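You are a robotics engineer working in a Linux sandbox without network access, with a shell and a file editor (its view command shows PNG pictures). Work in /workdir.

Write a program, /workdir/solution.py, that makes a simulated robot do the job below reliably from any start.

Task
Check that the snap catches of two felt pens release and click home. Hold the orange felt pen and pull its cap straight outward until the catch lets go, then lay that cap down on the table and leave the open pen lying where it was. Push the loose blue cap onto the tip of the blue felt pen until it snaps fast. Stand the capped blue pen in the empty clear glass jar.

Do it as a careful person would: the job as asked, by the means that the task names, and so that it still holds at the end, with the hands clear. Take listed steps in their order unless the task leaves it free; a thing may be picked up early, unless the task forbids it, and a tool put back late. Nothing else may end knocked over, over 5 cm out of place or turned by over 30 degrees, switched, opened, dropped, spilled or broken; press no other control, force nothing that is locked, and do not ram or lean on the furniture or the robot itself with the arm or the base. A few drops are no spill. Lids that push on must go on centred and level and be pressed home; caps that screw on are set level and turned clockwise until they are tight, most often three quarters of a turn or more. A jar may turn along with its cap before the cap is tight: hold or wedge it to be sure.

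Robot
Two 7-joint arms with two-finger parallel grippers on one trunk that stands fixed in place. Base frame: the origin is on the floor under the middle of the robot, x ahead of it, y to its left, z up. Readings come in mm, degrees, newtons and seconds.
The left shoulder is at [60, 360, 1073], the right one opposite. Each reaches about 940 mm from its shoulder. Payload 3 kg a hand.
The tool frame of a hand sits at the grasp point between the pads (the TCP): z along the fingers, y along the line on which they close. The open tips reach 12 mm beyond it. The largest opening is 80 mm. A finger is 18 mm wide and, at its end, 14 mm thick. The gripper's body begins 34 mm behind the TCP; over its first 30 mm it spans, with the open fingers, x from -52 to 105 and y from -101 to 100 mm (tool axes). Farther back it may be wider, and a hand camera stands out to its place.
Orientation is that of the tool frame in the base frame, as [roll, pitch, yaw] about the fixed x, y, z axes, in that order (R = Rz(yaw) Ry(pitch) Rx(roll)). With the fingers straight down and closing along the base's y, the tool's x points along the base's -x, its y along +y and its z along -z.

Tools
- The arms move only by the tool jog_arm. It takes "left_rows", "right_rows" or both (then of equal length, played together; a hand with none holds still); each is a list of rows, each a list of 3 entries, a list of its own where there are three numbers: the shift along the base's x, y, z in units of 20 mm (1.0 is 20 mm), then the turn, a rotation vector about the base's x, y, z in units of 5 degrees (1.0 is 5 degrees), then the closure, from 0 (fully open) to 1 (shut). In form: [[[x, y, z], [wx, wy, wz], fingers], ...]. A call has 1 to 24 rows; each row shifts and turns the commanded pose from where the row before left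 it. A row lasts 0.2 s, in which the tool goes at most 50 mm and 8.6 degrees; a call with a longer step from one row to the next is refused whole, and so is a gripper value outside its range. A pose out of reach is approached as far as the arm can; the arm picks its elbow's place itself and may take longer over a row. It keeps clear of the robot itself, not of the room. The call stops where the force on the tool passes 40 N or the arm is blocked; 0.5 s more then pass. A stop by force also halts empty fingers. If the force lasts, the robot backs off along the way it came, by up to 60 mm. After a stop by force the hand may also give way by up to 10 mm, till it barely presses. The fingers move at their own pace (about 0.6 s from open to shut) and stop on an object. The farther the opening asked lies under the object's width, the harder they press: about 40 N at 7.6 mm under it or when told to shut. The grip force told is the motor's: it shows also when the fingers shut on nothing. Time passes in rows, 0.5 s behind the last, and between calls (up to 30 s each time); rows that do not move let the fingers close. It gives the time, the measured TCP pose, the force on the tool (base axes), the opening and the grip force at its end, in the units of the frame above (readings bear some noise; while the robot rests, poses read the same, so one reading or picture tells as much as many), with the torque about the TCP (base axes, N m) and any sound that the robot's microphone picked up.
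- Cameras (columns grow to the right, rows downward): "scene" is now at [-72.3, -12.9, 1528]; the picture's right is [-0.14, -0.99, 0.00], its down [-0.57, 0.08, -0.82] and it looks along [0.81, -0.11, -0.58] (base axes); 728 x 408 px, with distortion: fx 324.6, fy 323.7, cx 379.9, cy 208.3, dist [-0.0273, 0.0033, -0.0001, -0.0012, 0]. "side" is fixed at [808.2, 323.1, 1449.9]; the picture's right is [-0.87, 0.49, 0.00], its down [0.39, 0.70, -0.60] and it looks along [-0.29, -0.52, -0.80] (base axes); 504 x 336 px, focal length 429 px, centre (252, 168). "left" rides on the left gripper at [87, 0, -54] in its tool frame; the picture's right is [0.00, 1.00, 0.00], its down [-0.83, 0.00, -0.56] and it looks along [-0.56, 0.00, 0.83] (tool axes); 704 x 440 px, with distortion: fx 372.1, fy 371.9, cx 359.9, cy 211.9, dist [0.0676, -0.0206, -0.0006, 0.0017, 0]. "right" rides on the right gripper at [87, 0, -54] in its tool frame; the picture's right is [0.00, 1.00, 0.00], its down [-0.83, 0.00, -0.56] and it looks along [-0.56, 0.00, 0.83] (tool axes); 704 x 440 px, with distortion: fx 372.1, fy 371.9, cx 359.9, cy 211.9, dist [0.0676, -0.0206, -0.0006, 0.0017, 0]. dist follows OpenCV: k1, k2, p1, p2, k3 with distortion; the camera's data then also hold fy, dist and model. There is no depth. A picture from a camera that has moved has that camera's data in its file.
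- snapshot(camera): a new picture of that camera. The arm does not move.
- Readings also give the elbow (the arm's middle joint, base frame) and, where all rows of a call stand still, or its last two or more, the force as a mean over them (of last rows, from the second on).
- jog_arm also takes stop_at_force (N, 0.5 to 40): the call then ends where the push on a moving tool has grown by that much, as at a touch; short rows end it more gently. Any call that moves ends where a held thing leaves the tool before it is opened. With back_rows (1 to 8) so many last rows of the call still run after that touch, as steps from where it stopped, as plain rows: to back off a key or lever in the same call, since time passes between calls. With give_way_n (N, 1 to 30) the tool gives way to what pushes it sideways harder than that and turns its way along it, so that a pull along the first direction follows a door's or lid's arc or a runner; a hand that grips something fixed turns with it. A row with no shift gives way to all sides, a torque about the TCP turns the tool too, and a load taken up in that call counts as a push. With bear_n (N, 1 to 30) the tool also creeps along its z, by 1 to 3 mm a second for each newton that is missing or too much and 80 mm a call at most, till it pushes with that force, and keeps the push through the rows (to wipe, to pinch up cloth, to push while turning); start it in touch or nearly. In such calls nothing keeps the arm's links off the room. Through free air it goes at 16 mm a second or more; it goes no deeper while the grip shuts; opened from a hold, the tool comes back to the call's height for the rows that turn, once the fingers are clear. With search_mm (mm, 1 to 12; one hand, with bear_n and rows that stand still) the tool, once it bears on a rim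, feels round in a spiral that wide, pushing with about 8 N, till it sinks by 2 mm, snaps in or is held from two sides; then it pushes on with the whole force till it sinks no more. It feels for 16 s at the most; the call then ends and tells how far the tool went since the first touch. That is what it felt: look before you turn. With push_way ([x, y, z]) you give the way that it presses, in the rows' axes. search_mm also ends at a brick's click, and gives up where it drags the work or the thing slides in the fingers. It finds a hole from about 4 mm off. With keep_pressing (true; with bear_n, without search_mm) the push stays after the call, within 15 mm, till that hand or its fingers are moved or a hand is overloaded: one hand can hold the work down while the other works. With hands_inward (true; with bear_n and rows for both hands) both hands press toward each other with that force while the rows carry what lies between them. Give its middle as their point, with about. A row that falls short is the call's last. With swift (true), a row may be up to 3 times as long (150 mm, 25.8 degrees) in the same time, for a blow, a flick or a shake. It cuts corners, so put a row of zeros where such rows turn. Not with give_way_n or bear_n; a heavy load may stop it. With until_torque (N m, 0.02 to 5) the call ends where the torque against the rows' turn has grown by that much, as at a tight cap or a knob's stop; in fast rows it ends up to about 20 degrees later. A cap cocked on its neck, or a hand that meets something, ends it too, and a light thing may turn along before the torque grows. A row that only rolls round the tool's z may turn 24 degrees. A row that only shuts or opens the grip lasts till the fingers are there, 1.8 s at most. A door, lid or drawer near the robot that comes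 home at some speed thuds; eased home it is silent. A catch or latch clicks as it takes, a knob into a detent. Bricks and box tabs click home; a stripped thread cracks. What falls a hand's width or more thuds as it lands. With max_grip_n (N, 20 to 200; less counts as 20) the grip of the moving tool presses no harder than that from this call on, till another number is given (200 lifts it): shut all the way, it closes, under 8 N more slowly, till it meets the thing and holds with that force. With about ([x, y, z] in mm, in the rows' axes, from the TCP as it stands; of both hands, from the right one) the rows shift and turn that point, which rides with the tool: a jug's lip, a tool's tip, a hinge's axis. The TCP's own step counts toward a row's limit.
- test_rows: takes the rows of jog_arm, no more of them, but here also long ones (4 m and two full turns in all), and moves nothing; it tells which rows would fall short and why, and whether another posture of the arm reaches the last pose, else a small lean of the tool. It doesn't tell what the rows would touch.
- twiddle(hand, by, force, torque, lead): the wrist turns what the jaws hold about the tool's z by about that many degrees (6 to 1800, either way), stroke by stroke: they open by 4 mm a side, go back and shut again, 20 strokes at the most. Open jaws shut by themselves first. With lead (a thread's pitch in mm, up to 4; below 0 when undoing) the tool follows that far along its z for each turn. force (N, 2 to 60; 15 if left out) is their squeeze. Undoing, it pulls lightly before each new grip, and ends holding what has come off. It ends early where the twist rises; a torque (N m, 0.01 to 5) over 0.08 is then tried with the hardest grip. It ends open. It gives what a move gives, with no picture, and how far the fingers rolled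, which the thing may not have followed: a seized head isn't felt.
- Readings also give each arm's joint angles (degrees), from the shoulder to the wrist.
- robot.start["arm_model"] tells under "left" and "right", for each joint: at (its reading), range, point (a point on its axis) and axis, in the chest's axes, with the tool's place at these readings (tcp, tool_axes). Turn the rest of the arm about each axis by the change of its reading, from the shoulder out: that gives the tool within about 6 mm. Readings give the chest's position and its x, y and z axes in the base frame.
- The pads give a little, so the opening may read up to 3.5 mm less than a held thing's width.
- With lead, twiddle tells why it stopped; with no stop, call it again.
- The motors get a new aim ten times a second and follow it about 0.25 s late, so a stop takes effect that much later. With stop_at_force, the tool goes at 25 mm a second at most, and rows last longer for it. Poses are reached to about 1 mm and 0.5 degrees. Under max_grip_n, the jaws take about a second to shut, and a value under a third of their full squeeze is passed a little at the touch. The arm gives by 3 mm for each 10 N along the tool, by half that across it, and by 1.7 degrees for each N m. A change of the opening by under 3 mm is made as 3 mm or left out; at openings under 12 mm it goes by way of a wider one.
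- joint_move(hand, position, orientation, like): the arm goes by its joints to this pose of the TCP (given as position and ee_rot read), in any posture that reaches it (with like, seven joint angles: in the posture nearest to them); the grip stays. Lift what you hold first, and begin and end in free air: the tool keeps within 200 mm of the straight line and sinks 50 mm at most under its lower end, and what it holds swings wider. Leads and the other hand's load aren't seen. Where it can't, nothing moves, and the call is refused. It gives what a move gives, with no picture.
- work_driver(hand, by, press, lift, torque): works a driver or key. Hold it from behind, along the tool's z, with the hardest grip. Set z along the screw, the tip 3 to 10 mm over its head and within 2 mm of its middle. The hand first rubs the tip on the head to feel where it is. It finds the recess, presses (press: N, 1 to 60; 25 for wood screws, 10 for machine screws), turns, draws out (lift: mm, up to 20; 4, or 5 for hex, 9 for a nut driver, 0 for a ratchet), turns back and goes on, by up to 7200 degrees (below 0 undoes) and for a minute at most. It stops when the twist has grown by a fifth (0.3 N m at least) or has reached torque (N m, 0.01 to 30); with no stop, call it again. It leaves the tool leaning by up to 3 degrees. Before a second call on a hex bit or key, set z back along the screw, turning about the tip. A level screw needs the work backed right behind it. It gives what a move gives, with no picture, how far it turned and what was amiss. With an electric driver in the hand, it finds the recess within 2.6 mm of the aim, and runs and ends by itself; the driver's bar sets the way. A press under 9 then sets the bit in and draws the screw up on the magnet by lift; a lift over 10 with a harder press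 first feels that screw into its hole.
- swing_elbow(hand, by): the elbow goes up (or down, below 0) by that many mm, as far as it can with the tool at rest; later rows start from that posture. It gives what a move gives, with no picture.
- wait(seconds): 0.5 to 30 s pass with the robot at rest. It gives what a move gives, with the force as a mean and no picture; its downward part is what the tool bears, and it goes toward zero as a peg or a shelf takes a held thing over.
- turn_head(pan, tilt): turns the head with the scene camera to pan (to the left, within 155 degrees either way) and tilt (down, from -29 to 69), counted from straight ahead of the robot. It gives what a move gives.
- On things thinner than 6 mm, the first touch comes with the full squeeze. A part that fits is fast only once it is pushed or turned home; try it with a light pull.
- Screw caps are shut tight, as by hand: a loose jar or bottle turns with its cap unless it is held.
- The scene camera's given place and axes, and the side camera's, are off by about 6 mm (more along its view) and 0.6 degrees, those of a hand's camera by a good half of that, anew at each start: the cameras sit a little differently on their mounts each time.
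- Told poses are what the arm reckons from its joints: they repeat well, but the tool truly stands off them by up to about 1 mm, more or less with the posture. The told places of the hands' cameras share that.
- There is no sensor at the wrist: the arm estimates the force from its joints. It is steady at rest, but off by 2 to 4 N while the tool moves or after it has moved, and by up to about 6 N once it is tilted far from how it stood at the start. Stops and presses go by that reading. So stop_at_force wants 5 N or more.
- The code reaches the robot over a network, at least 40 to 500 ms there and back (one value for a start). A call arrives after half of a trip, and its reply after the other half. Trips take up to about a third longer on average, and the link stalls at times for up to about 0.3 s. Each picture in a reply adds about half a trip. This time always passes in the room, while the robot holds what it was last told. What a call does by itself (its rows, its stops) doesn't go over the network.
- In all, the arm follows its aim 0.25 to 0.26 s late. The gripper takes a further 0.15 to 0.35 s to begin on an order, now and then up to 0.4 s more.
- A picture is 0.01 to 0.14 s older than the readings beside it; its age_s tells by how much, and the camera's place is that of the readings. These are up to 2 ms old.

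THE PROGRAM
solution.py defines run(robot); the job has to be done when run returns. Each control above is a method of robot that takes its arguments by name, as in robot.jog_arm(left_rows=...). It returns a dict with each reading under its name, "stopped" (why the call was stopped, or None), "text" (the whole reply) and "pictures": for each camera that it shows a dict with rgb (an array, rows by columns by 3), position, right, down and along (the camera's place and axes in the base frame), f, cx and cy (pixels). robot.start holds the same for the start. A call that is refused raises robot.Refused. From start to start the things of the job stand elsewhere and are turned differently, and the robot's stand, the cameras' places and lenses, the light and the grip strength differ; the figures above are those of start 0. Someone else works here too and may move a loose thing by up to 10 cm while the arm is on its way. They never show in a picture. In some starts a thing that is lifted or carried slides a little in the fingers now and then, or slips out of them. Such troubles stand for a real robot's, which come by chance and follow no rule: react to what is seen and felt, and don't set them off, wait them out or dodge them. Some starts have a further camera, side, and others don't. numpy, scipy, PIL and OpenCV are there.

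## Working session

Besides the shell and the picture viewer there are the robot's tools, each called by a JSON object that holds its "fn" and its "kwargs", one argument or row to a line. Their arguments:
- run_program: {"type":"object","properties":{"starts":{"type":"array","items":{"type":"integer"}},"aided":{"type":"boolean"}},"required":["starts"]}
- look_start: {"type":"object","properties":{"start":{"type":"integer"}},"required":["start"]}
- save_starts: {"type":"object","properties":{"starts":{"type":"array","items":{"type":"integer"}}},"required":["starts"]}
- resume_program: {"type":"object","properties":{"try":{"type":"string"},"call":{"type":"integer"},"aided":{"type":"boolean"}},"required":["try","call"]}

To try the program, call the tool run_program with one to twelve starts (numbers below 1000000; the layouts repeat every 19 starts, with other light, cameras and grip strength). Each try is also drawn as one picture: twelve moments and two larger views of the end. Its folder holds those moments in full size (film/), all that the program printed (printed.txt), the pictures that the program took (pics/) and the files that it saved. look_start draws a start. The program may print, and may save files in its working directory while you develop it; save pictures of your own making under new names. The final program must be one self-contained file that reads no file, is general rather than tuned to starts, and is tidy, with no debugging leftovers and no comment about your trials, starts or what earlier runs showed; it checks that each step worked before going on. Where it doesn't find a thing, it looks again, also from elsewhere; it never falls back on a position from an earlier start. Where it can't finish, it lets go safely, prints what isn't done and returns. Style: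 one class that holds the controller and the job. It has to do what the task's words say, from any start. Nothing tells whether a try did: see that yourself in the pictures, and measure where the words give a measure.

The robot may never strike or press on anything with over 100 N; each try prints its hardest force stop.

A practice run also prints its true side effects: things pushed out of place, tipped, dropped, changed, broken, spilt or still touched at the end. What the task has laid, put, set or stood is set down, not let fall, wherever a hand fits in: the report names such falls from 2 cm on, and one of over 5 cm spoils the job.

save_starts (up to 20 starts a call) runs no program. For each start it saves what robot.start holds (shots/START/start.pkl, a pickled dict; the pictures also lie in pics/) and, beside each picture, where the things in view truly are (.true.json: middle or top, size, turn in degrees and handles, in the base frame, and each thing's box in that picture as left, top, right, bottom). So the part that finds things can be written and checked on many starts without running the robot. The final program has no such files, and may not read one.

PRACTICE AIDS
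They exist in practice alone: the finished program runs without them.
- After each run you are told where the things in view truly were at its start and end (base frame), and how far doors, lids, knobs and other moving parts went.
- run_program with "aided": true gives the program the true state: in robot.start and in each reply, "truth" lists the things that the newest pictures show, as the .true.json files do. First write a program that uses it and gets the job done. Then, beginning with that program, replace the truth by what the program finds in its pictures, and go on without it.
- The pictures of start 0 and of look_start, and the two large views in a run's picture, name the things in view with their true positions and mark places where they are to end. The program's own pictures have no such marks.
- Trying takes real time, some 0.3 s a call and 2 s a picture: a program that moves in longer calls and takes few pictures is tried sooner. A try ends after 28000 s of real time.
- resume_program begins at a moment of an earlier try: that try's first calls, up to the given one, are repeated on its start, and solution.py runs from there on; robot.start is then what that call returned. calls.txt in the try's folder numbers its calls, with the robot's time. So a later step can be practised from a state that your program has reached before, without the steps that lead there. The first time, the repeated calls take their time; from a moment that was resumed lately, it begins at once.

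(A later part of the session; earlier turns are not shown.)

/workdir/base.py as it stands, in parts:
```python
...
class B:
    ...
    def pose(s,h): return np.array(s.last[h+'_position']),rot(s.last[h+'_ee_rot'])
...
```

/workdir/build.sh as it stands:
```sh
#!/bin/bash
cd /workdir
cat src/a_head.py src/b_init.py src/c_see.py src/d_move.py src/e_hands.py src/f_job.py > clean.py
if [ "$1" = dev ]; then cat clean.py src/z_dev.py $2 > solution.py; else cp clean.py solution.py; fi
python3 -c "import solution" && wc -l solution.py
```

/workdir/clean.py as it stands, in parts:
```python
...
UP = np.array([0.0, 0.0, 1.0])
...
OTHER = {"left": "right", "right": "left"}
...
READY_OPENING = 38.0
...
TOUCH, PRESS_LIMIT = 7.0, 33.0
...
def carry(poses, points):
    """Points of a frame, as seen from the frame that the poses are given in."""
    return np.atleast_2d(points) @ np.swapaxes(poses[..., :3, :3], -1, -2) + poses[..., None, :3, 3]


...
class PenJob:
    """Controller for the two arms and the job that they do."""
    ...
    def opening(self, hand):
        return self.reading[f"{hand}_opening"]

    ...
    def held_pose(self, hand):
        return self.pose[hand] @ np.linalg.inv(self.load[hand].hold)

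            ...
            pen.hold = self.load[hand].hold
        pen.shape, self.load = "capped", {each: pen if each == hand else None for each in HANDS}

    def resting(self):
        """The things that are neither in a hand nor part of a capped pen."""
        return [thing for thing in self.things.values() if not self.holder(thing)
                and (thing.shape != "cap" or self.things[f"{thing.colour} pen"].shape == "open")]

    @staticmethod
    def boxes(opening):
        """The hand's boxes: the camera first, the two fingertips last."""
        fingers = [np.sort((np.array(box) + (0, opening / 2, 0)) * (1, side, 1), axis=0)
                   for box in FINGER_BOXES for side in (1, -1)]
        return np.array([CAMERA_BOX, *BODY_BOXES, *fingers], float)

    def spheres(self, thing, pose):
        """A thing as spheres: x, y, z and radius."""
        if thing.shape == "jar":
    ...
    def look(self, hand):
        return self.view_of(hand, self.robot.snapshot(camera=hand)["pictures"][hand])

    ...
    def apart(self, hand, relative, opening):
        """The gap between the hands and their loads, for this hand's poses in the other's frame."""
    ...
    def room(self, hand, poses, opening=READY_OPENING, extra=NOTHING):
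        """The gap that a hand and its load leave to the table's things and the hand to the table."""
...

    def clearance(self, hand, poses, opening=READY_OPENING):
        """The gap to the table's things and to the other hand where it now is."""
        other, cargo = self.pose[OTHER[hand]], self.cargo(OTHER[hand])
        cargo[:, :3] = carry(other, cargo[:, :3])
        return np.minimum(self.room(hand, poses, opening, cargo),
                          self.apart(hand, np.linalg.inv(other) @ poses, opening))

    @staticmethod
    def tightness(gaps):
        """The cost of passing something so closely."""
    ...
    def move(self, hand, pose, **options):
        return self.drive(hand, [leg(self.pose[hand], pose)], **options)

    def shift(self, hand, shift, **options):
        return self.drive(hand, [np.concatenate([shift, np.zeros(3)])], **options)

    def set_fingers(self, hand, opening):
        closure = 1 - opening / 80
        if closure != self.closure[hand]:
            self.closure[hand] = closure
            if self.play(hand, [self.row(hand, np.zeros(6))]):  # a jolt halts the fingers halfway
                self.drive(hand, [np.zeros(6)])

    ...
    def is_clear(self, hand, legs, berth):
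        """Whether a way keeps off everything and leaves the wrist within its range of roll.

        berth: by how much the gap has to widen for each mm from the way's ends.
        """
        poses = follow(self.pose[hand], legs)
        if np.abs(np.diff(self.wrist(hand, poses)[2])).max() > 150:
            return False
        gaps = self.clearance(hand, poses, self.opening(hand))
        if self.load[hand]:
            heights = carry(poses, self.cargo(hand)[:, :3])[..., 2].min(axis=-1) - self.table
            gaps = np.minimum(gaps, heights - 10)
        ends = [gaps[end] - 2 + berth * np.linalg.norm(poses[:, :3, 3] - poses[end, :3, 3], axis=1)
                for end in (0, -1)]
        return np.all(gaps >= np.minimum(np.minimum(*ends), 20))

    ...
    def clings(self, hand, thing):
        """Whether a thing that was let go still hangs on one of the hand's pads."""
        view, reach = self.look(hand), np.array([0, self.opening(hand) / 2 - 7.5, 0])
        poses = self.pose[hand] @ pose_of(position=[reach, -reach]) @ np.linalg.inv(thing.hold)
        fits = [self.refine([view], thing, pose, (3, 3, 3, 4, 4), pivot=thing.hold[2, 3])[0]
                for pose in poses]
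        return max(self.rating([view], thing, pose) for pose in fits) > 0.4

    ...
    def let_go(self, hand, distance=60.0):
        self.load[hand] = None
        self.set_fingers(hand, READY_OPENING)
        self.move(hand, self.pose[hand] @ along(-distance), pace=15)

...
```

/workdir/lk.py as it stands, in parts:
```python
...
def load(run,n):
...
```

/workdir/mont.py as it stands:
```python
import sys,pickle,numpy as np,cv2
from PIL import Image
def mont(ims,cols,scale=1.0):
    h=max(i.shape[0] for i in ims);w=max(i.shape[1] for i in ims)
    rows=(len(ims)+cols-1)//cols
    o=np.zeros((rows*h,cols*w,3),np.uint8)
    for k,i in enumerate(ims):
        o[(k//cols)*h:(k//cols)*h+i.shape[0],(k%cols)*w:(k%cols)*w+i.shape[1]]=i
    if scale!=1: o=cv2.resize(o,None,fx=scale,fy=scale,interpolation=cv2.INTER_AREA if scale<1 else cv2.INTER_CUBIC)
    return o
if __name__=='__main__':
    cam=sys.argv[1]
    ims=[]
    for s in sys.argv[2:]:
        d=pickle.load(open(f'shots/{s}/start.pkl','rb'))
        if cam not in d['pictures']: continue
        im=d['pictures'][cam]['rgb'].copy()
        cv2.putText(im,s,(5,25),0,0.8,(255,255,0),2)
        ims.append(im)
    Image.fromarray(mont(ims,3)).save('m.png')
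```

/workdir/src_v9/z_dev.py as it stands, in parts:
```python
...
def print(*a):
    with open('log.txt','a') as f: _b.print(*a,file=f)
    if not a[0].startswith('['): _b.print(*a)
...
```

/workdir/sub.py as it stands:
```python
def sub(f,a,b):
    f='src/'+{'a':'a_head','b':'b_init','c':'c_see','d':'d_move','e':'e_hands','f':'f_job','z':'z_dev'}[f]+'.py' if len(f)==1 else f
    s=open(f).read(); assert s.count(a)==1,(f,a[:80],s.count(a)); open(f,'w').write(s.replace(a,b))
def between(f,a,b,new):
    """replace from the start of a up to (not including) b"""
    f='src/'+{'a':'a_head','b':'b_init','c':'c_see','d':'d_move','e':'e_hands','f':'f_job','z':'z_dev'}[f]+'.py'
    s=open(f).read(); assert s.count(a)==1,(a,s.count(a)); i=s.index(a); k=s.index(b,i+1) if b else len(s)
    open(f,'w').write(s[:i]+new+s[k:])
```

```bash
cd /workdir; grep -n "clearance" src/*.py; cat > ed12.py <<'E'
from sub import *
between('d','    def clearance(self','    @staticmethod\n    def tightness','''    def clearance(self, hand, poses, opening=READY_OPENING):
        """The gap of a hand and its load to the table, its things and the other hand where it is."""
        other, cargo = self.pose[OTHER[hand]], self.cargo(OTHER[hand])
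        cargo[:, :3] = carry(other, cargo[:, :3])
        lowest = carry(poses, self.cargo(hand)[:, :3])[..., 2].min(axis=-1, initial=np.inf)
        return np.minimum.reduce([self.room(hand, poses, opening, cargo), lowest - 10 - self.table,
                                  self.apart(hand, np.linalg.inv(other) @ poses, opening)])

''')
sub('d','''        if self.load[hand]:
            heights = carry(poses, self.cargo(hand)[:, :3])[..., 2].min(axis=-1) - self.table
            gaps = np.minimum(gaps, heights - 10)
''','')
sub('d','return np.all(gaps >= np.minimum(np.minimum(*ends), 20))','return gaps[-1] > -2 and np.all(gaps >= np.minimum(np.minimum(*ends), 20))')
E
python3 ed12.py; ./build.sh; python3 mock.py $(seq 0 18) 2>&1 | grep -v "job is done" | cut -c1-130; sed -n '1,2p;52,60p' runs/042_start2024/calls.txt; grep -l "Clings" runs/*/log.txt
```

```text
src/d_move.py:51:    def clearance(self, hand, poses, opening=READY_OPENING):
src/d_move.py:136:        gaps = self.clearance(hand, poses, self.opening(hand))
src/d_move.py:191:        costs = self.path_costs(hand, poses[:, None], partial(self.clearance, hand))
1621 solution.py
0 l:2 l:2 l:4 r:2 r:2 ocap l:1 open l:5 l:5 r:5 r:4 r:3 l:2 l:1 bpen sim 126s calls 71 cpu 3s
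1 l:8 l:8 l:10 r:6 r:3 ocap l:2 open l:3 l:3 r:2 r:2 r:3 l:1 l:0 bpen sim 145s calls 73 cpu 3s
2 l:3 l:2 l:5 r:3 r:3 ocap l:2 open l:3 l:3 r:3 r:2 r:4 l:2 l:0 bpen sim 142s calls 74 cpu 3s
3 l:2 l:2 l:4 r:3 r:2 ocap l:1 open r:2 r:2 PASS r:3 bpen l:4 l:4 r:3 r:2 l:1 r:1 r:0 bpen sim 151s calls 85 cpu 4s
4 l:2 l:2 l:4 r:2 r:2 ocap l:1 open r:2 r:2 PASS r:3 bpen l:4 l:4 r:3 r:3 l:1 r:1 r:1 bpen sim 151s calls 85 cpu 4s
5 l:2 l:2 l:4 r:2 r:3 ocap l:1 open l:4 l:3 r:2 r:2 r:3 l:1 l:1 bpen sim 130s calls 70 cpu 3s
6 l:2 l:2 l:4 r:2 r:3 ocap l:1 open l:4 l:4 r:2 r:2 r:3 l:1 l:1 bpen sim 123s calls 70 cpu 3s
7 l:2 l:2 l:4 r:2 r:3 ocap l:1 open l:5 l:4 r:6 r:5 r:3 l:2 l:1 bpen sim 134s calls 71 cpu 3s
8 l:5 l:5 l:11 r:5 r:3 ocap l:1 open l:4 l:4 r:2 r:2 r:3 l:1 l:0 bpen sim 125s calls 70 cpu 3s
9 l:2 l:2 l:4 r:2 r:3 ocap l:1 open l:3 l:3 r:2 r:2 r:3 l:1 l:0 bpen sim 131s calls 70 cpu 3s
10 l:10 l:10 l:16 r:14 l:2 ocap PASS r:5 open l:16 l:15 l:8 open l:2 l:2 r:2 r:2 r:3 l:1 l:0 bpen sim 165s calls 85 cpu 7s
11 l:2 l:2 l:4 r:2 r:12 ocap l:2 open l:6 l:5 r:2 r:2 r:3 l:1 l:0 bpen sim 139s calls 72 cpu 3s
12 l:2 l:2 l:4 r:2 r:2 ocap l:1 open l:5 l:5 r:2 r:2 r:3 l:1 l:1 bpen sim 124s calls 70 cpu 3s
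13 l:6 l:5 l:11 r:7 r:3 ocap l:2 open l:3 l:3 r:2 r:2 r:3 l:1 l:0 bpen sim 133s calls 71 cpu 3s
14 l:2 l:2 l:4 r:3 r:3 ocap l:1 open r:2 r:2 PASS r:3 bpen l:3 l:3 r:5 r:4 l:1 r:1 r:1 bpen sim 158s calls 85 cpu 4s
15 l:2 l:2 l:4 r:2 r:5 ocap l:3 open r:2 r:2 PASS r:5 bpen l:3 l:3 r:4 r:3 l:1 r:1 r:0 bpen sim 153s calls 84 cpu 4s
16 l:2 l:2 l:4 r:2 r:6 ocap l:1 open l:11 l:11 r:2 r:2 r:3 l:1 l:0 bpen sim 135s calls 71 cpu 3s
17 l:2 l:2 l:4 r:2 r:3 ocap l:1 open l:10 l:10 r:2 r:2 r:3 l:2 l:7 bpen sim 129s calls 70 cpu 3s
18 l:2 l:2 l:4 r:3 r:3 ocap l:2 open l:2 l:2 r:2 r:2 r:3 l:1 l:0 bpen sim 123s calls 70 cpu 3s
1 0.1 s snapshot
2 0.4 s snapshot
52 60.1 s snapshot
53 62.3 s test_rows
54 67.7 s jog_arm
55 70.1 s jog_arm
56 70.1 s snapshot
57 71.3 s jog_arm
58 73.1 s jog_arm
59 75.0 s jog_arm
60 76.2 s jog_arm
runs/027_start10/log.txt
runs/029_start127/log.txt
runs/042_start2024/log.txt
```

```bash
cd /workdir; sed -n '158,166p' runs/042_start2024/calls.txt | tr '\n' ';'; cat > src/y_cl.py <<'E'

def restore(robot,f='/workdir/runs/042_start2024/look052.pkl'):
    st=_pickle.load(open('/workdir/shots/10/start.pkl','rb'))
    for k in ('arm_model','chest axes','chest position'):
        if k not in robot.start: robot.start[k]=st[k]
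    j=PenJob(robot); pose=j.pose; j.__dict__.update(_pickle.load(open(f,'rb'))['state']); j.pose=pose
    j.closure={'left':1.0,'right':1-38/80}
    return j
E
cat > src/y_x.py <<'E'
def run(robot):
    j=restore(robot); h='left'; pen=j.load[h]; rest=j.pose[h]; pen.pose=j.held_pose(h)
    def check(t):
        j.let_go(h,20.); r=j.clings(h,pen); print(t,'clings',r); j.move(h,rest,pace=4,stop_at_force=TOUCH); return r
    if not check('plain'): return
    j.set_fingers(h,0.); print('opening',j.opening(h))
    if not check('reclose'): return
    for f in (15,25):
        j.shift(h,-20*UP,pace=2,stop_at_force=f); print('down',(j.pose[h]-rest)[:3,3].round(1),j.reading['left_contact_force']); j.look(h)
        j.move(h,rest,pace=4)
        if not check(f'press {f}'): return
E
./build.sh dev "src/y_cl.py src/y_x.py"
```

```text
158 193.9 s jog_arm;159 193.9 s snapshot;160 195.5 s jog_arm;161 196.3 s jog_arm;162 199.5 s jog_arm;163 200.7 s jog_arm;164 202.3 s jog_arm;165 202.3 s snapshot;166 206.2 s jog_arm;1706 solution.py
```

{"fn": "resume_program", "kwargs": {
  "try": "042_start2024",
  "call": 162
}}

```text
start 2024: the program ran to its end; ended at 221 s after 21 calls; force stops 1, the hardest at 40 N; side effects: felt pen/cap is still touched; picture: runs/043_start2024/film.png
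truly, at the start (base frame, mm): felt pen middle [666.0, 196.0, 727.0], turned -90.0 degrees; felt pen middle [666.0, -100.0, 727.0], turned -90.0 degrees; water jar top [681.0, 110.0, 724.0], turned -145.0 degrees; felt pen lid middle [650.0, -30.0, 739.0], turned -90.0 degrees; felt pen lid middle [615.0, 194.0, 728.0], turned -90.0 degrees; spin art machine on-off key middle [863.0, -321.0, 755.0], slid to -0.0 (shut 0.0, open 4.0); water jar middle [681.0, 110.0, 762.0], turned -145.0 degrees; wooden disc middle [896.0, -102.0, 722.0], turned -90.0 degrees; rechargeable cell middle [985.0, -189.0, 768.0], turned -90.0 degrees; spin art machine turntable middle [985.0, -315.0, 758.0], turned to 0.0 degrees (shut 0.0, open 360.0); spin art machine middle [967.0, -306.0, 769.0], turned -90.0 degrees
truly, at the end (base frame, mm): felt pen middle [675.0, 197.0, 727.0], turned -87.0 degrees; felt pen middle [691.0, 108.0, 788.0], turned 160.0 degrees; water jar top [681.0, 110.0, 724.0], turned -145.0 degrees; felt pen lid middle [693.0, 108.0, 840.0], turned 137.0 degrees; water jar middle [681.0, 110.0, 762.0], turned -145.0 degrees; felt pen lid middle [670.0, 257.0, 728.0], turned 120.0 degrees; blank plywood gift tag middle [880.0, 218.0, 721.0], turned -90.0 degrees; craft stick frame middle [920.0, 50.0, 722.0], turned -90.0 degrees; spin art machine on-off key middle [863.0, -321.0, 755.0], slid to -0.0 (shut 0.0, open 4.0); wooden disc middle [896.0, -102.0, 722.0], turned -90.0 degrees; ink pad middle [972.0, 218.0, 726.0], turned -90.0 degrees; rechargeable cell middle [985.0, -189.0, 768.0], turned -90.0 degrees; glue gun middle [1025.0, 43.0, 796.0], turned -90.0 degrees; spin art machine middle [967.0, -306.0, 769.0], turned -90.0 degrees; spin art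 machine turntable middle [985.0, -315.0, 758.0], turned to 0.0 degrees (shut 0.0, open 360.0); scratch art board middle [892.0, 390.0, 721.0], turned -90.0 degrees
truly, parts that move: spin art machine on-off key slides from 0 (shut) to 4 (open) mm: -0 at the start, -0 to -0 on the way, -0 at the end; spin art machine turntable turns from 0 (shut) to 360 (open) degrees: 0 at the start, 0 to 0 on the way, 0 at the end
Clings: blue pen
plain clings True
opening 15.5
Clings: blue pen
reclose clings True
down [ 2.8 -2.2 -0.6] [1.9, 0.2, 1.3]
Clings: blue pen
press 15 clings True
down [ 4.  -2.6 -0.6] [1.6, 0.6, 2.3]
Clings: blue pen
press 25 clings True
```

```bash
cd /workdir; cat > q13.py <<'E'
import glob,sys,cv2,numpy as np
from PIL import Image
from mont import mont
fs=sorted(glob.glob(f'runs/{sys.argv[1]}/pics/*_left.png'))[-int(sys.argv[2]):]
ims=[cv2.resize(np.array(Image.open(f).convert('RGB'))[230:440,250:520],None,fx=1.5,fy=1.5,interpolation=cv2.INTER_CUBIC) for f in fs]
Image.fromarray(mont(ims,3,1.0)).save('m.png')
E
python3 q13.py 043_start2024 6
```

```text
(no output)
```

View /workdir/m.png

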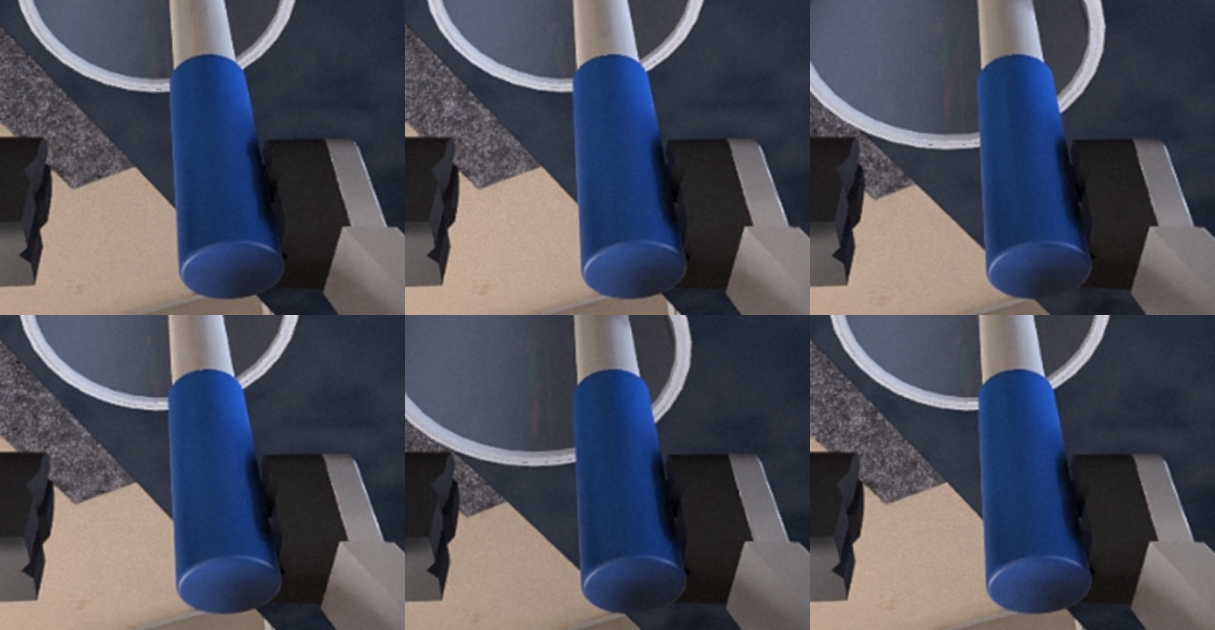

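```bash
cd /workdir; ls; wc -l src/*.py; cat build.sh; cat src/a_head.py src/b_init.py
```

```text
acc.py
after1.txt
after2.txt
base.py
before1.txt
before2.txt
build.sh
c1.py
cl.py
clean.py
clean_old.py
clean_v6.py
clean_v9.py
d1.py
d2.py
d3.py
ds.py
e_gone.py
e_jar.py
e_load.py
e_sight.py
e_there.py
ed1.py
ed10.py
ed11.py
ed12.py
ed2.py
ed3.py
ed4.py
ed5.py
ed6.py
ed7.py
ed8.py
ed9.py
exp.py
f1.py
f2.py
f3.py
lk.py
m.png
m1.png
m2.png
m3.png
mh.pkl
mh.py
mh2.py
mock.py
mock2.py
mont.py
moved.py
ms.py
mv2.py
o1.txt
o2.txt
ov.py
pics
post.py
q1.py
q10.py
q11.py
q12.py
q13.py
q2.py
q3.py
q4.py
q5.py
q6.py
q7.py
q8.py
q9.py
runs
sh.sh
shots
show.py
sl.py
slips.py
solution.py
src
src_v1
src_v2
src_v3
src_v4
src_v5
src_v6
src_v7
src_v8
src_v9
start0
sub.py
summ.py
t1.py
t2.py
t3.py
t4.py
t5.py
tab.py
v0.py
v1.py
zoomstuck.py
  207 src/a_head.py
   81 src/b_init.py
  337 src/c_see.py
  236 src/d_move.py
  503 src/e_hands.py
  257 src/f_job.py
    8 src/y_cl.py
   13 src/y_move.py
    9 src/y_quit.py
   11 src/y_res.py
   25 src/y_res2.py
   26 src/y_sab.py
   15 src/y_skew.py
   16 src/y_skew2.py
   11 src/y_x.py
   66 src/z_dev.py
 1821 total
#!/bin/bash
cd /workdir
cat src/a_head.py src/b_init.py src/c_see.py src/d_move.py src/e_hands.py src/f_job.py > clean.py
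if [ "$1" = dev ]; then cat clean.py src/z_dev.py $2 > solution.py; else cp clean.py solution.py; fi
python3 -c "import solution" && wc -l solution.py
"""Uncap the orange felt pen, cap the blue one and stand it in the glass jar.

Lengths are in mm, angles in degrees, forces in N. A pose is a 4 x 4 matrix. The frame of a
pen or cap lies where the cap's mouth meets the barrel, with z toward the tip and the cap's
closed end. The jar's frame lies on the table under its middle. A step that fails raises
RuntimeError; the job then frees the hands, looks again and goes on from what it finds.
"""
import contextlib
import itertools
from collections import defaultdict
from functools import partial
from types import SimpleNamespace

import cv2
import numpy as np
from scipy.ndimage import map_coordinates, minimum_filter
from scipy.spatial.transform import Rotation

UP = np.array([0.0, 0.0, 1.0])
NOTHING = np.empty((0, 4))  # no spheres
FINGERS_DOWN = np.diag([-1.0, 1.0, -1.0])
HANDS = ("left", "right")
OTHER = {"left": "right", "right": "left"}
SIDE = {"left": 1.0, "right": -1.0}

# The arm: the wrist's offsets from the TCP and its greatest usable distance from the shoulder.
WRIST_BACK, WRIST_OFFSET, WRIST_REACH = 207.0, 88.0, 705.0
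# The pose of a hand's camera in the tool frame.
MOUNT = np.array([[0.0, -0.8271, -0.5621, 86.6],
                  [1.0, 0.0, 0.0, 0.0],
                  [0.0, -0.5621, 0.8271, -53.0],
                  [0.0, 0.0, 0.0, 1.0]])

# The hand as boxes (low corner, high corner) in the tool frame; a finger's y counts from its pad.
CAMERA_BOX = ((72, -17, -86), (106, 17, -48))
BODY_BOXES = (((-19, -102, -64), (19, 102, -34)), ((-27, -102, -100), (27, 102, -64)),
              ((-53, -17, -80), (-19, 17, -41)), ((19, -6, -100), (72, 6, -70)),
              ((-62, -62, -250), (62, 62, -102)))
FINGER_BOXES = (((-10.5, 8, -34), (10.5, 27, -6)), ((-8.5, 0, -6), (8.5, 14.5, 12)))
# Light-to-dark edges of a finger: from, to, the way to the dark side, number of samples.
FINGER_EDGES = (((8.8, 9.35, -4.5), (8.8, 9.35, 6), (0, -1, 0), 6),
                ((7, 8.55, -6), (-8, 8.55, -6), (0, -1, 0), 6),
                ((8.8, 14.25, -4.5), (8.8, 14.25, 6), (0, 1, 0), 3),
                ((8.8, 11.5, 9.05), (8.8, 12.8, 9.05), (0, 0, 1), 2),
                ((8.8, 7, -6.1), (8.8, 1, -6.1), (0, 0, 1), 4))
READY_OPENING = 38.0

# Stretches of each shape along its axis: from, to, radius at both ends, whether it is coloured.
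BARREL = ((-95.5, -88, 5.7, 7, False), (-88, -74, 7, 7, False), (-74, -62.5, 7, 7, True),
          (-62.5, 0, 7, 7, False))
TIP = ((0, 9, 5.9, 5.9, True), (9, 21.5, 5.9, 2.6, True), (21.5, 32, 2.6, 1, True))
CAP = ((0, 39, 7.9, 7.9, True),)
SHAPES = {"open": BARREL + TIP, "capped": BARREL + CAP, "cap": CAP}
# Places on the axis at which a shape's colours are compared with their surroundings.
PROBES = {"open": (-88, -80, -68, -56, -42, -26, -7, 5, 12),
          "capped": (-88, -80, -68, -56, -42, -26, -7, 7, 19, 31),
          "cap": (6, 15, 24, 33)}
PEN_END, TIP_END, CAP_LENGTH = -95.5, 32.0, 39.0
JAR_OUTER, JAR_INNER, JAR_HEIGHT, JAR_FLOOR = 36.0, 32.0, 85.0, 4.0

# Ways to hold a thing: places on its axis, the best of them, leans and the best lean.
# Lean 0 takes it from the side, lean 90 end-on from the cap's closed end.
HOLDS = {"barrel": (range(-82, -11, 7), -44, range(-30, 31, 10), 0),
         "side": ((15, 19, 23, 27), 21, range(-20, 31, 10), 0),
         "side, mouth in view": ((19, 23, 27), 23, range(-20, 21, 10), 5),
         "end": ((28,), 28, range(40, 91, 10), 90)}
HOPELESS = 30.0
# Ways round things: back along the fingers, up over the higher end, out to the hand's own side.
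DETOURS = ((0, None, 0), (0, 0, 0), (60, None, 0), (0, 60, 0), (60, 60, 0), (0, 0, 120), (60, 60, 120),
           (0, 140, 0), (120, 140, 0), (120, 140, 200))
WIDE, NARROW = 0.2, 0.02  # berths that a hand gives to things on its way
TOUCH, PRESS_LIMIT = 7.0, 33.0
ATTEMPTS = 20

# Where the hands look from: ahead of the middle of the work, to their side, up, and tipped back.
VANTAGES = ((-110, 130, 260, 0), (-70, -60, 280, 0), (0, 200, 300, 0), (-150, 280, 300, 20),
            (-120, -170, 300, 15), (-40, 330, 340, 10), (-260, 100, 300, 20))
THINGS = (("jar", "white", "jar"), ("orange pen", "orange", "capped"), ("blue pen", "blue", "open"),
          ("orange cap", "orange", "cap"), ("blue cap", "blue", "cap"))  # name, colour, shape
TONES = {"blue": 0, "orange": 1, "white": 2}
TABLE_HEIGHTS = (600.0, 880.0)
HOLLOW = 0.14  # a cap's mouth differs from its rim by more than this share of the rim's brightness
GRID = 4  # pixels between the rays of a picture's coarse grid


def unit(vectors):
    return vectors / np.maximum(np.linalg.norm(vectors, axis=-1, keepdims=True), 1e-9)


def across(vectors, axes):
    """The part of each vector that is square to its unit axis."""
    return vectors - np.sum(vectors * axes, axis=-1, keepdims=True) * axes


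def turn(axis, degrees):
    """Rotation matrices about one axis, shaped like the angles."""
    vectors = np.multiply.outer(np.asarray(degrees, float), np.asarray(axis, float))
    matrices = Rotation.from_rotvec(vectors.reshape(-1, 3), degrees=True).as_matrix()
    return matrices.reshape(vectors.shape + (3,))


def swing(start, end):
    """The smallest rotation that takes one unit vector to another."""
    normal = np.cross(start, end)
    return turn(unit(normal), np.degrees(np.arctan2(np.linalg.norm(normal), start @ end)))


def pose_of(rotation=np.eye(3), position=(0.0, 0.0, 0.0)):
    poses = np.zeros(np.broadcast_shapes(np.shape(rotation)[:-2], np.shape(position)[:-1]) + (4, 4))
    poses[..., :3, :3], poses[..., :3, 3], poses[..., 3, 3] = rotation, position, 1.0
    return poses


def shifted(poses, shift):
    return pose_of(poses[..., :3, :3], poses[..., :3, 3] + shift)


def along(distance):
    """The pose that lies so far along z."""
    return pose_of(position=np.multiply.outer(distance, UP))


def carry(poses, points):
    """Points of a frame, as seen from the frame that the poses are given in."""
    return np.atleast_2d(points) @ np.swapaxes(poses[..., :3, :3], -1, -2) + poses[..., None, :3, 3]


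def lying(position, heading):
    """The pose of a thing whose axis lies level, with x down."""
    return pose_of(turn(UP, heading) @ turn((0, 1, 0), 90), position)


def reversed_cap(pose):
    """The pose of a lying cap with its ends swapped."""
    return pose @ along(CAP_LENGTH) @ pose_of(turn((1, 0, 0), 180))


def end_on(hold):
    """Whether a tool pose in a thing's frame points at the thing's end rather than at its side."""
    return hold[2, 2] < -0.57


def combinations(*values):
    return np.array(list(itertools.product(*values)), float).T


def outward(limit, step):
    """Evenly spaced values around zero, the smallest first."""
    return sorted(range(-limit, limit + 1, step), key=abs)


def leg(start, end):
    """The shift and the rotation vector that lead from one pose to another."""
    rotation = Rotation.from_matrix(end[:3, :3] @ start[:3, :3].T)
    return np.concatenate([end[:3, 3] - start[:3, 3], rotation.as_rotvec(degrees=True)])


def blend(start, end, long_way):
    """Poses from one to another: z swings the short way while the tool rolls about it."""
    tilt = Rotation.from_matrix(swing(start[:3, 2], end[:3, 2])).as_rotvec(degrees=True)
    rest = (turn(tilt, 1.0) @ start[:3, :3]).T @ end[:3, :3]
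    roll = np.degrees(np.arctan2(rest[1, 0], rest[0, 0]))
    roll -= np.copysign(360, roll) * long_way
    shares = np.linspace(0, 1, int(max(abs(roll), np.linalg.norm(tilt)) / 39) + 2)
    return pose_of(turn(tilt, shares) @ start[:3, :3] @ turn(UP, roll * shares),
                   start[:3, 3] + np.outer(shares, end[:3, 3] - start[:3, 3]))


def follow(pose, legs):
    """Closely spaced poses along legs."""
    poses = [pose]
    for shift, twist in np.reshape(legs, (-1, 2, 3)):
        count = int(max(np.linalg.norm(shift) / 12, np.linalg.norm(twist) / 5)) + 1
        shares = np.linspace(0, 1, count + 1)[1:]
        poses.extend(pose_of(turn(twist, shares) @ poses[-1][:3, :3],
                             poses[-1][:3, 3] + np.outer(shares, shift)))
    return np.array(poses)


def sphere_gap(poses, boxes, spheres):
    """The least gap between boxes that ride on each pose and fixed spheres."""
    local, gaps = carry(np.linalg.inv(poses), spheres[:, :3]), np.inf
    for low, high in boxes:
        outside = np.maximum(np.maximum(low - local, local - high), 0)
        distances = np.linalg.norm(outside, axis=-1) - spheres[:, 3]
        gaps = np.minimum(gaps, distances.min(axis=-1, initial=np.inf))
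    return gaps


def box_gap(poses, boxes, fixed):
    """A lower bound of the gap between boxes that ride on each pose and fixed boxes."""
    own = np.swapaxes(poses[..., :3, :3], -1, -2)
    crossed = unit(np.cross(np.eye(3)[:, None], own[..., None, :, :])).reshape(own.shape[:-2] + (9, 3))
    axes = np.concatenate([np.broadcast_to(np.eye(3), own.shape), own, crossed], axis=-2)
    axes = np.swapaxes(axes, -1, -2)
    centres = carry(poses, boxes.mean(axis=1)) @ axes
    extents = (boxes[:, 1] - boxes[:, 0]) / 2 @ np.abs(own @ axes)
    gaps = np.inf
    for low, high in fixed:
        apart = np.abs(centres - ((high + low) / 2 @ axes)[..., None, :]) - extents
        apart -= ((high - low) / 2 @ np.abs(axes))[..., None, :]
        gaps = np.minimum(gaps, apart.max(axis=-1).min(axis=-1))
    return gaps


class PenJob:
    """Controller for the two arms and the job that they do."""

    def __init__(self, robot):
        self.robot = robot
        self.pose, self.reading, self.sounds = {}, None, ""
        self.note(robot.start)
        chest = pose_of(np.transpose(robot.start["chest axes"]), robot.start["chest position"])
        self.shoulder = {hand: carry(chest, robot.start["arm_model"][hand]["point"][1])[0]
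                         for hand in HANDS}
        self.closure = {hand: max(0.0, 1 - self.opening(hand) / 80) for hand in HANDS}
        self.stuck, self.dead_ends = None, defaultdict(list)
        self.mount = dict.fromkeys(HANDS, MOUNT)
        self.load = dict.fromkeys(HANDS)
        self.random = np.random.default_rng(0)
        self.table = min(self.pose[hand][2, 3] for hand in HANDS) - 150
        self.middle = self.home = None
        self.views = []
        self.things = {name: SimpleNamespace(name=name, colour=colour, shape=shape, pose=None,
                                             hold=None, found=False, placed=False)
                       for name, colour, shape in THINGS}

    # ------------------------------------------------------------------ what is known

    def note(self, reading):
        self.reading = reading
        self.sounds += str(reading.get("heard") or "")
        for hand in HANDS:
            rotation = Rotation.from_euler("xyz", reading[f"{hand}_ee_rot"], degrees=True)
            self.pose[hand] = pose_of(rotation.as_matrix(), reading[f"{hand}_position"])

    def opening(self, hand):
        return self.reading[f"{hand}_opening"]

    def felt(self, hand):
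        """The force that the other hand puts on this one, from both arms' readings."""
        return np.subtract(self.reading[f"{hand}_contact_force"],
                           self.reading[f"{OTHER[hand]}_contact_force"]) / 2

    def holder(self, thing):
        return next((hand for hand in HANDS if self.load[hand] is thing), None)

    def held_pose(self, hand):
        return self.pose[hand] @ np.linalg.inv(self.load[hand].hold)

    def unite(self, pen, cap, keeper):
        """Takes note that a cap is on its pen; the hand on one of the two, the keeper, has both."""
        hand = self.holder(keeper) or self.holder(pen) or self.holder(cap)
        if hand:
            pen.hold = self.load[hand].hold
        pen.shape, self.load = "capped", {each: pen if each == hand else None for each in HANDS}

    def resting(self):
        """The things that are neither in a hand nor part of a capped pen."""
        return [thing for thing in self.things.values() if not self.holder(thing)
                and (thing.shape != "cap" or self.things[f"{thing.colour} pen"].shape == "open")]

    @staticmethod
    def boxes(opening):
        """The hand's boxes: the camera first, the two fingertips last."""
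        fingers = [np.sort((np.array(box) + (0, opening / 2, 0)) * (1, side, 1), axis=0)
                   for box in FINGER_BOXES for side in (1, -1)]
        return np.array([CAMERA_BOX, *BODY_BOXES, *fingers], float)

    def spheres(self, thing, pose):
        """A thing as spheres: x, y, z and radius."""
        if thing.shape == "jar":
            ring = turn(UP, np.arange(0, 360, 10))[..., 0] * (JAR_OUTER - 2)
            points = np.vstack([ring + height * UP for height in (8, 33, 58, JAR_HEIGHT - 2)])
            return np.column_stack([carry(pose, points), np.full(len(points), 2.5)])
        stretches = SHAPES[thing.shape]
        places = np.arange(stretches[0][0] + 5, stretches[-1][1] - 2, 6.0)
        return np.column_stack([carry(pose, np.outer(places, UP)), self.radius(thing.shape, places)[0]])

    def obstacles(self):
        return np.vstack([NOTHING] + [self.spheres(thing, thing.pose)
                                      for thing in self.resting() if thing.found])

    def cargo(self, hand):
        """The spheres of what a hand holds, in its tool frame; None stands for any empty hand."""
        thing = self.load.get(hand)
        return self.spheres(thing, np.linalg.inv(thing.hold)) if thing else NOTHING
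```

```bash
cd /workdir; cat src/d_move.py
```

```text
    # ------------------------------------------------------------------ judging poses

    def wrist(self, hand, poses):
        """The wrist's distance from the shoulder, its bend, and its roll from the range's middle."""
        x, z = poses[..., :3, 0], poses[..., :3, 2]
        arm = poses[..., :3, 3] - WRIST_BACK * z - self.shoulder[hand]
        arm = arm - WRIST_OFFSET * unit(across(arm, z))
        forearm = unit(unit(arm) - 0.25 * UP)
        zero = -across(forearm, z)
        roll = np.arctan2(np.sum(np.cross(zero, x) * z, axis=-1), np.sum(zero * x, axis=-1))
        return (np.linalg.norm(arm, axis=-1),
                np.degrees(np.arccos(np.clip(np.sum(forearm * z, axis=-1), -1, 1))),
                (225 - SIDE[hand] * np.degrees(roll)) % 360 - 180)

    def strain(self, hand, poses):
        """How awkward each pose is for the arm; infinite where it is out of reach."""
        distance, bend, roll = self.wrist(hand, poses)
        lean = np.degrees(np.arccos(np.clip(-poses[..., 2, 2], -1, 1)))
        wrist = carry(poses, -WRIST_BACK * UP)[..., 0, :]
        ahead, crossing = wrist[..., 0] - self.shoulder[hand][0], -SIDE[hand] * wrist[..., 1]
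        excess = ((distance - 640) / 45, (distance - 685) / 8, (330 - distance) / 50,
                  (np.abs(roll) - 90) / 35, (40 - bend) / 15, lean / 45, (lean - 55) / 12,
                  (crossing + 40) / 100, (220 - ahead) / 45)
        cost = sum(np.maximum(each, 0) ** 2 for each in excess)
        return np.where((distance < WRIST_REACH) & (np.abs(roll) < 155) & (ahead > 120), cost, np.inf)

    def apart(self, hand, relative, opening):
        """The gap between the hands and their loads, for this hand's poses in the other's frame."""
        other = OTHER[hand]
        own, theirs = self.boxes(opening), self.boxes(self.opening(other))
        parts = slice(-4 if self.load[hand] and self.load[other] else None)  # loads may be joined
        return np.minimum.reduce([box_gap(relative, own, theirs),
                                  sphere_gap(relative, own[parts], self.cargo(other)),
                                  sphere_gap(np.linalg.inv(relative), theirs[parts], self.cargo(hand))])

    def room(self, hand, poses, opening=READY_OPENING, extra=NOTHING):
        """The gap that a hand and its load leave to the table's things and the hand to the table."""
        boxes, cargo = self.boxes(opening), self.cargo(hand)
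        obstacles = np.vstack([extra, self.obstacles()])
        tilt = poses[..., None, 2, :3]
        lowest = np.minimum(tilt * boxes[:, 0], tilt * boxes[:, 1]).sum(axis=-1)
        lowest[..., -4:] += 12  # the fingers are meant to come down to the table
        gaps = np.minimum(lowest.min(axis=-1) + poses[..., 2, 3] - self.table,
                          sphere_gap(poses, boxes, obstacles))
        for sphere in cargo[::2]:
            distances = np.linalg.norm(carry(poses, sphere[:3]) - obstacles[:, :3], axis=-1)
            distances -= obstacles[:, 3] + sphere[3]
            gaps = np.minimum(gaps, distances.min(axis=-1, initial=np.inf))
        return gaps

    def clearance(self, hand, poses, opening=READY_OPENING):
        """The gap of a hand and its load to the table, its things and the other hand where it is."""
        other, cargo = self.pose[OTHER[hand]], self.cargo(OTHER[hand])
        cargo[:, :3] = carry(other, cargo[:, :3])
        lowest = carry(poses, self.cargo(hand)[:, :3])[..., 2].min(axis=-1, initial=np.inf)
        return np.minimum.reduce([self.room(hand, poses, opening, cargo), lowest - 10 - self.table,
                                  self.apart(hand, np.linalg.inv(other) @ poses, opening)])

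    @staticmethod
    def tightness(gaps):
        """The cost of passing something so closely."""
        costs = (np.maximum(22 - gaps, 0) / 8) ** 2 + np.maximum(7 - gaps, 0) ** 2
        return np.where(gaps > 2, costs, np.inf)

    def path_costs(self, hand, paths, gauge=None):
        """The cost of short paths of poses by the arm's strain and by the gaps that a gauge finds."""
        gauge = gauge or partial(self.room, hand)
        costs = self.strain(hand, paths).max(axis=-1)
        usable = np.isfinite(costs)
        costs[usable] += self.tightness(gauge(paths[usable]).min(axis=-1))
        return costs

    # ------------------------------------------------------------------ moving

    def row(self, hand, step):
        return [(step[:3] / 20).tolist(), (step[3:] / 5).tolist(), self.closure[hand]]

    def command(self, control, **arguments):
        try:
            return control(**arguments)
        except self.robot.Refused as refusal:
            raise RuntimeError(f"a call was refused: {refusal}") from refusal

    def play(self, hand, rows, **options):
        """Runs some rows; returns why they were stopped, if they were."""
        self.note(self.command(self.robot.jog_arm, **{f"{hand}_rows": rows}, **options))
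        self.check_loads()
        return self.reading["stopped"]

    def drive(self, hand, legs, pace=40.0, **options):
        """Moves a hand along legs, pace mm to a row. Returns whether an expected touch ended it."""
        rows = []
        for before, step in zip(legs[:1] + legs, legs):
            if rows and unit(before) @ unit(step) < 0.8:
                rows.append(self.row(hand, np.zeros(6)))
            count = int(max(np.linalg.norm(step[:3]) / pace, np.linalg.norm(step[3:]) / 8)) + 1
            rows += [self.row(hand, step / count)] * count
        for first in range(0, len(rows), 24):
            if self.play(hand, rows[first:first + 24], **options):
                if "stop_at_force" not in options:
                    raise RuntimeError(f"the {hand} arm stopped: {self.reading['stopped']}")
                return True
        return False

    def check_loads(self):
        for hand, thing in self.load.items():
            if thing and not 9 < self.opening(hand) < 20:
                thing.pose, thing.found, self.load[hand] = self.held_pose(hand), False, None
                raise RuntimeError(f"the {thing.name} slipped out of the {hand} hand")

    def move(self, hand, pose, **options):
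        return self.drive(hand, [leg(self.pose[hand], pose)], **options)

    def shift(self, hand, shift, **options):
        return self.drive(hand, [np.concatenate([shift, np.zeros(3)])], **options)

    def set_fingers(self, hand, opening):
        closure = 1 - opening / 80
        if closure != self.closure[hand]:
            self.closure[hand] = closure
            if self.play(hand, [self.row(hand, np.zeros(6))]):  # a jolt halts the fingers halfway
                self.drive(hand, [np.zeros(6)])

    def reachable(self, hand, legs):
        reply = self.command(self.robot.test_rows, **{f"{hand}_rows": [self.row(hand, step)
                                                                       for step in legs]})
        return "every row is in reach" in reply["text"]

    def is_clear(self, hand, legs, berth):
        """Whether a way keeps off everything and leaves the wrist within its range of roll.

        berth: by how much the gap has to widen for each mm from the way's ends.
        """
        poses = follow(self.pose[hand], legs)
        if np.abs(np.diff(self.wrist(hand, poses)[2])).max() > 150:
            return False
        gaps = self.clearance(hand, poses, self.opening(hand))
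        ends = [gaps[end] - 2 + berth * np.linalg.norm(poses[:, :3, 3] - poses[end, :3, 3], axis=1)
                for end in (0, -1)]
        return gaps[-1] > -2 and np.all(gaps >= np.minimum(np.minimum(*ends), 20))

    def ways(self, hand, goal):
        """Lists of legs to a pose: the straight one, then ever wider ones, turning either way round."""
        start = self.pose[hand]
        for back, rise, out in DETOURS:
            ends = [start @ along(-back), goal @ along(-back)]
            top = max(end[2, 3] for end in ends) + (rise or 0)
            high = [shifted(end, (0, SIDE[hand] * out, 0 if rise is None else top - end[2, 3]))
                    for end in ends]
            for long_way in (False, True):
                stops = [start, ends[0], *blend(*high, long_way), ends[1], goal]
                legs = [leg(*pair) for pair in zip(stops, stops[1:])]
                yield [step for step in legs if np.abs(step).max() > 0.1] or legs[:1]

    def route(self, hand, path, berth):
        """Legs to a path's first pose, from where the arm can follow the rest of it; else None."""
        rest = [leg(*pair) for pair in zip(path, path[1:])]
        clear = (legs for legs in self.ways(hand, path[0]) if self.is_clear(hand, legs, berth))
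        for legs in itertools.islice(clear, 3):
            if self.reachable(hand, legs + rest):
                return legs
        return None

    def travel(self, hand, paths, costs, purpose):
        """Takes a hand to the start of the cheapest path that it can follow; returns its index."""
        for berth, pace in ((WIDE, 25 if self.load[hand] else 40), (NARROW, 8)):
            untried = np.where(costs < costs.min() + 20, costs, np.inf)
            for _ in range(10):
                best = int(np.argmin(untried))
                if not np.isfinite(untried[best]):
                    break
                legs = self.route(hand, paths[best], berth)
                if legs is not None:
                    self.drive(hand, legs, pace)
                    return best
                alike = np.abs(paths[:, 0, :3, :3] - paths[best, 0, :3, :3]).max(axis=(1, 2)) < 0.3
                untried += 3 * alike
                untried[best] = np.inf
        self.stuck = hand
        self.dead_ends[purpose].append(hand)
        raise RuntimeError(f"the {hand} hand found no way {purpose}")

    def go_near(self, hand, position, tip=0.0):
        """Takes a hand, fingers down or tipped back, to a free place at or near a position."""
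        back, out, up, yaw = combinations((0, 60, 120, 200, -60, -120), (0, 70), (0, 60, 130),
                                          (0, -30, 30))
        poses = pose_of(turn(UP, yaw) @ turn((0, 1, 0), tip) @ FINGERS_DOWN,
                        position + np.column_stack([-back, SIDE[hand] * out, up]))
        costs = self.path_costs(hand, poses[:, None], partial(self.clearance, hand))
        costs += (np.abs(back) + out + up + np.abs(yaw)) / 25
        self.travel(hand, poses[:, None], costs, "to a free place")
        self.raise_elbow(hand)

    def raise_elbow(self, hand):
        """Brings an elbow that has wandered sideways back up."""
        arm = unit(carry(self.pose[hand], -WRIST_BACK * UP)[0] - self.shoulder[hand])
        elbow = across(self.reading[f"{hand}_elbow"] - self.shoulder[hand], arm)
        if unit(elbow) @ unit(across(UP, arm)) < 0.8:
            self.note(self.command(self.robot.swing_elbow, hand=hand, by=250))
            self.check_loads()

    def make_way(self, hand, tool):
        """Moves a hand aside unless it is well clear of a pose at which the other one is to work."""
        side, middle = SIDE[hand], self.middle
        edge = (side * (carry(tool, np.outer((0, -WRIST_BACK), UP)) - middle)[:, 1]).max()
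        out = min(edge + 290, 400 if self.load[hand] else 520)
        if side * (self.pose[hand][1, 3] - middle[1]) > out - 40 and self.pose[hand][2, 2] < -0.7:
            return
        place = middle + (0, side * out, 70 if self.load[hand] else 180)
        try:
            self.go_near(hand, place)
        except RuntimeError:
            if self.stuck != hand:
                raise
            self.go_near(OTHER[hand], middle + (0, -side * 200, 180))  # it may be what bars the way
            self.go_near(hand, place)
            self.stuck = None

    def disentangle(self, hand):
        """Takes both hands toward where they began; then one arm takes up its first posture."""
        start = self.robot.start
        perches = {each: np.maximum(start[f"{each}_position"], (0, -np.inf, self.table + 280))
                   for each in HANDS}
        for axis, each in itertools.product((2, 1, 2, 0, 1), (OTHER[hand], hand)):
            step = np.eye(6)[axis] * (perches[each] - self.pose[each][:3, 3])[axis]
            for legs in ([step], [step / 2], [step / 4]):
                if (abs(legs[0][axis]) > 10 and self.is_clear(each, legs, NARROW)
                        and self.reachable(each, legs)):
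                    self.drive(each, legs, pace=15)
                    break
        if self.pose[hand][2, 3] > self.table + 200:
            self.note(self.command(self.robot.joint_move, hand=hand, position=perches[hand].tolist(),
                                   orientation=start[f"{hand}_ee_rot"],
                                   like=start[f"{hand}_joint angles"]))
            self.check_loads()
```

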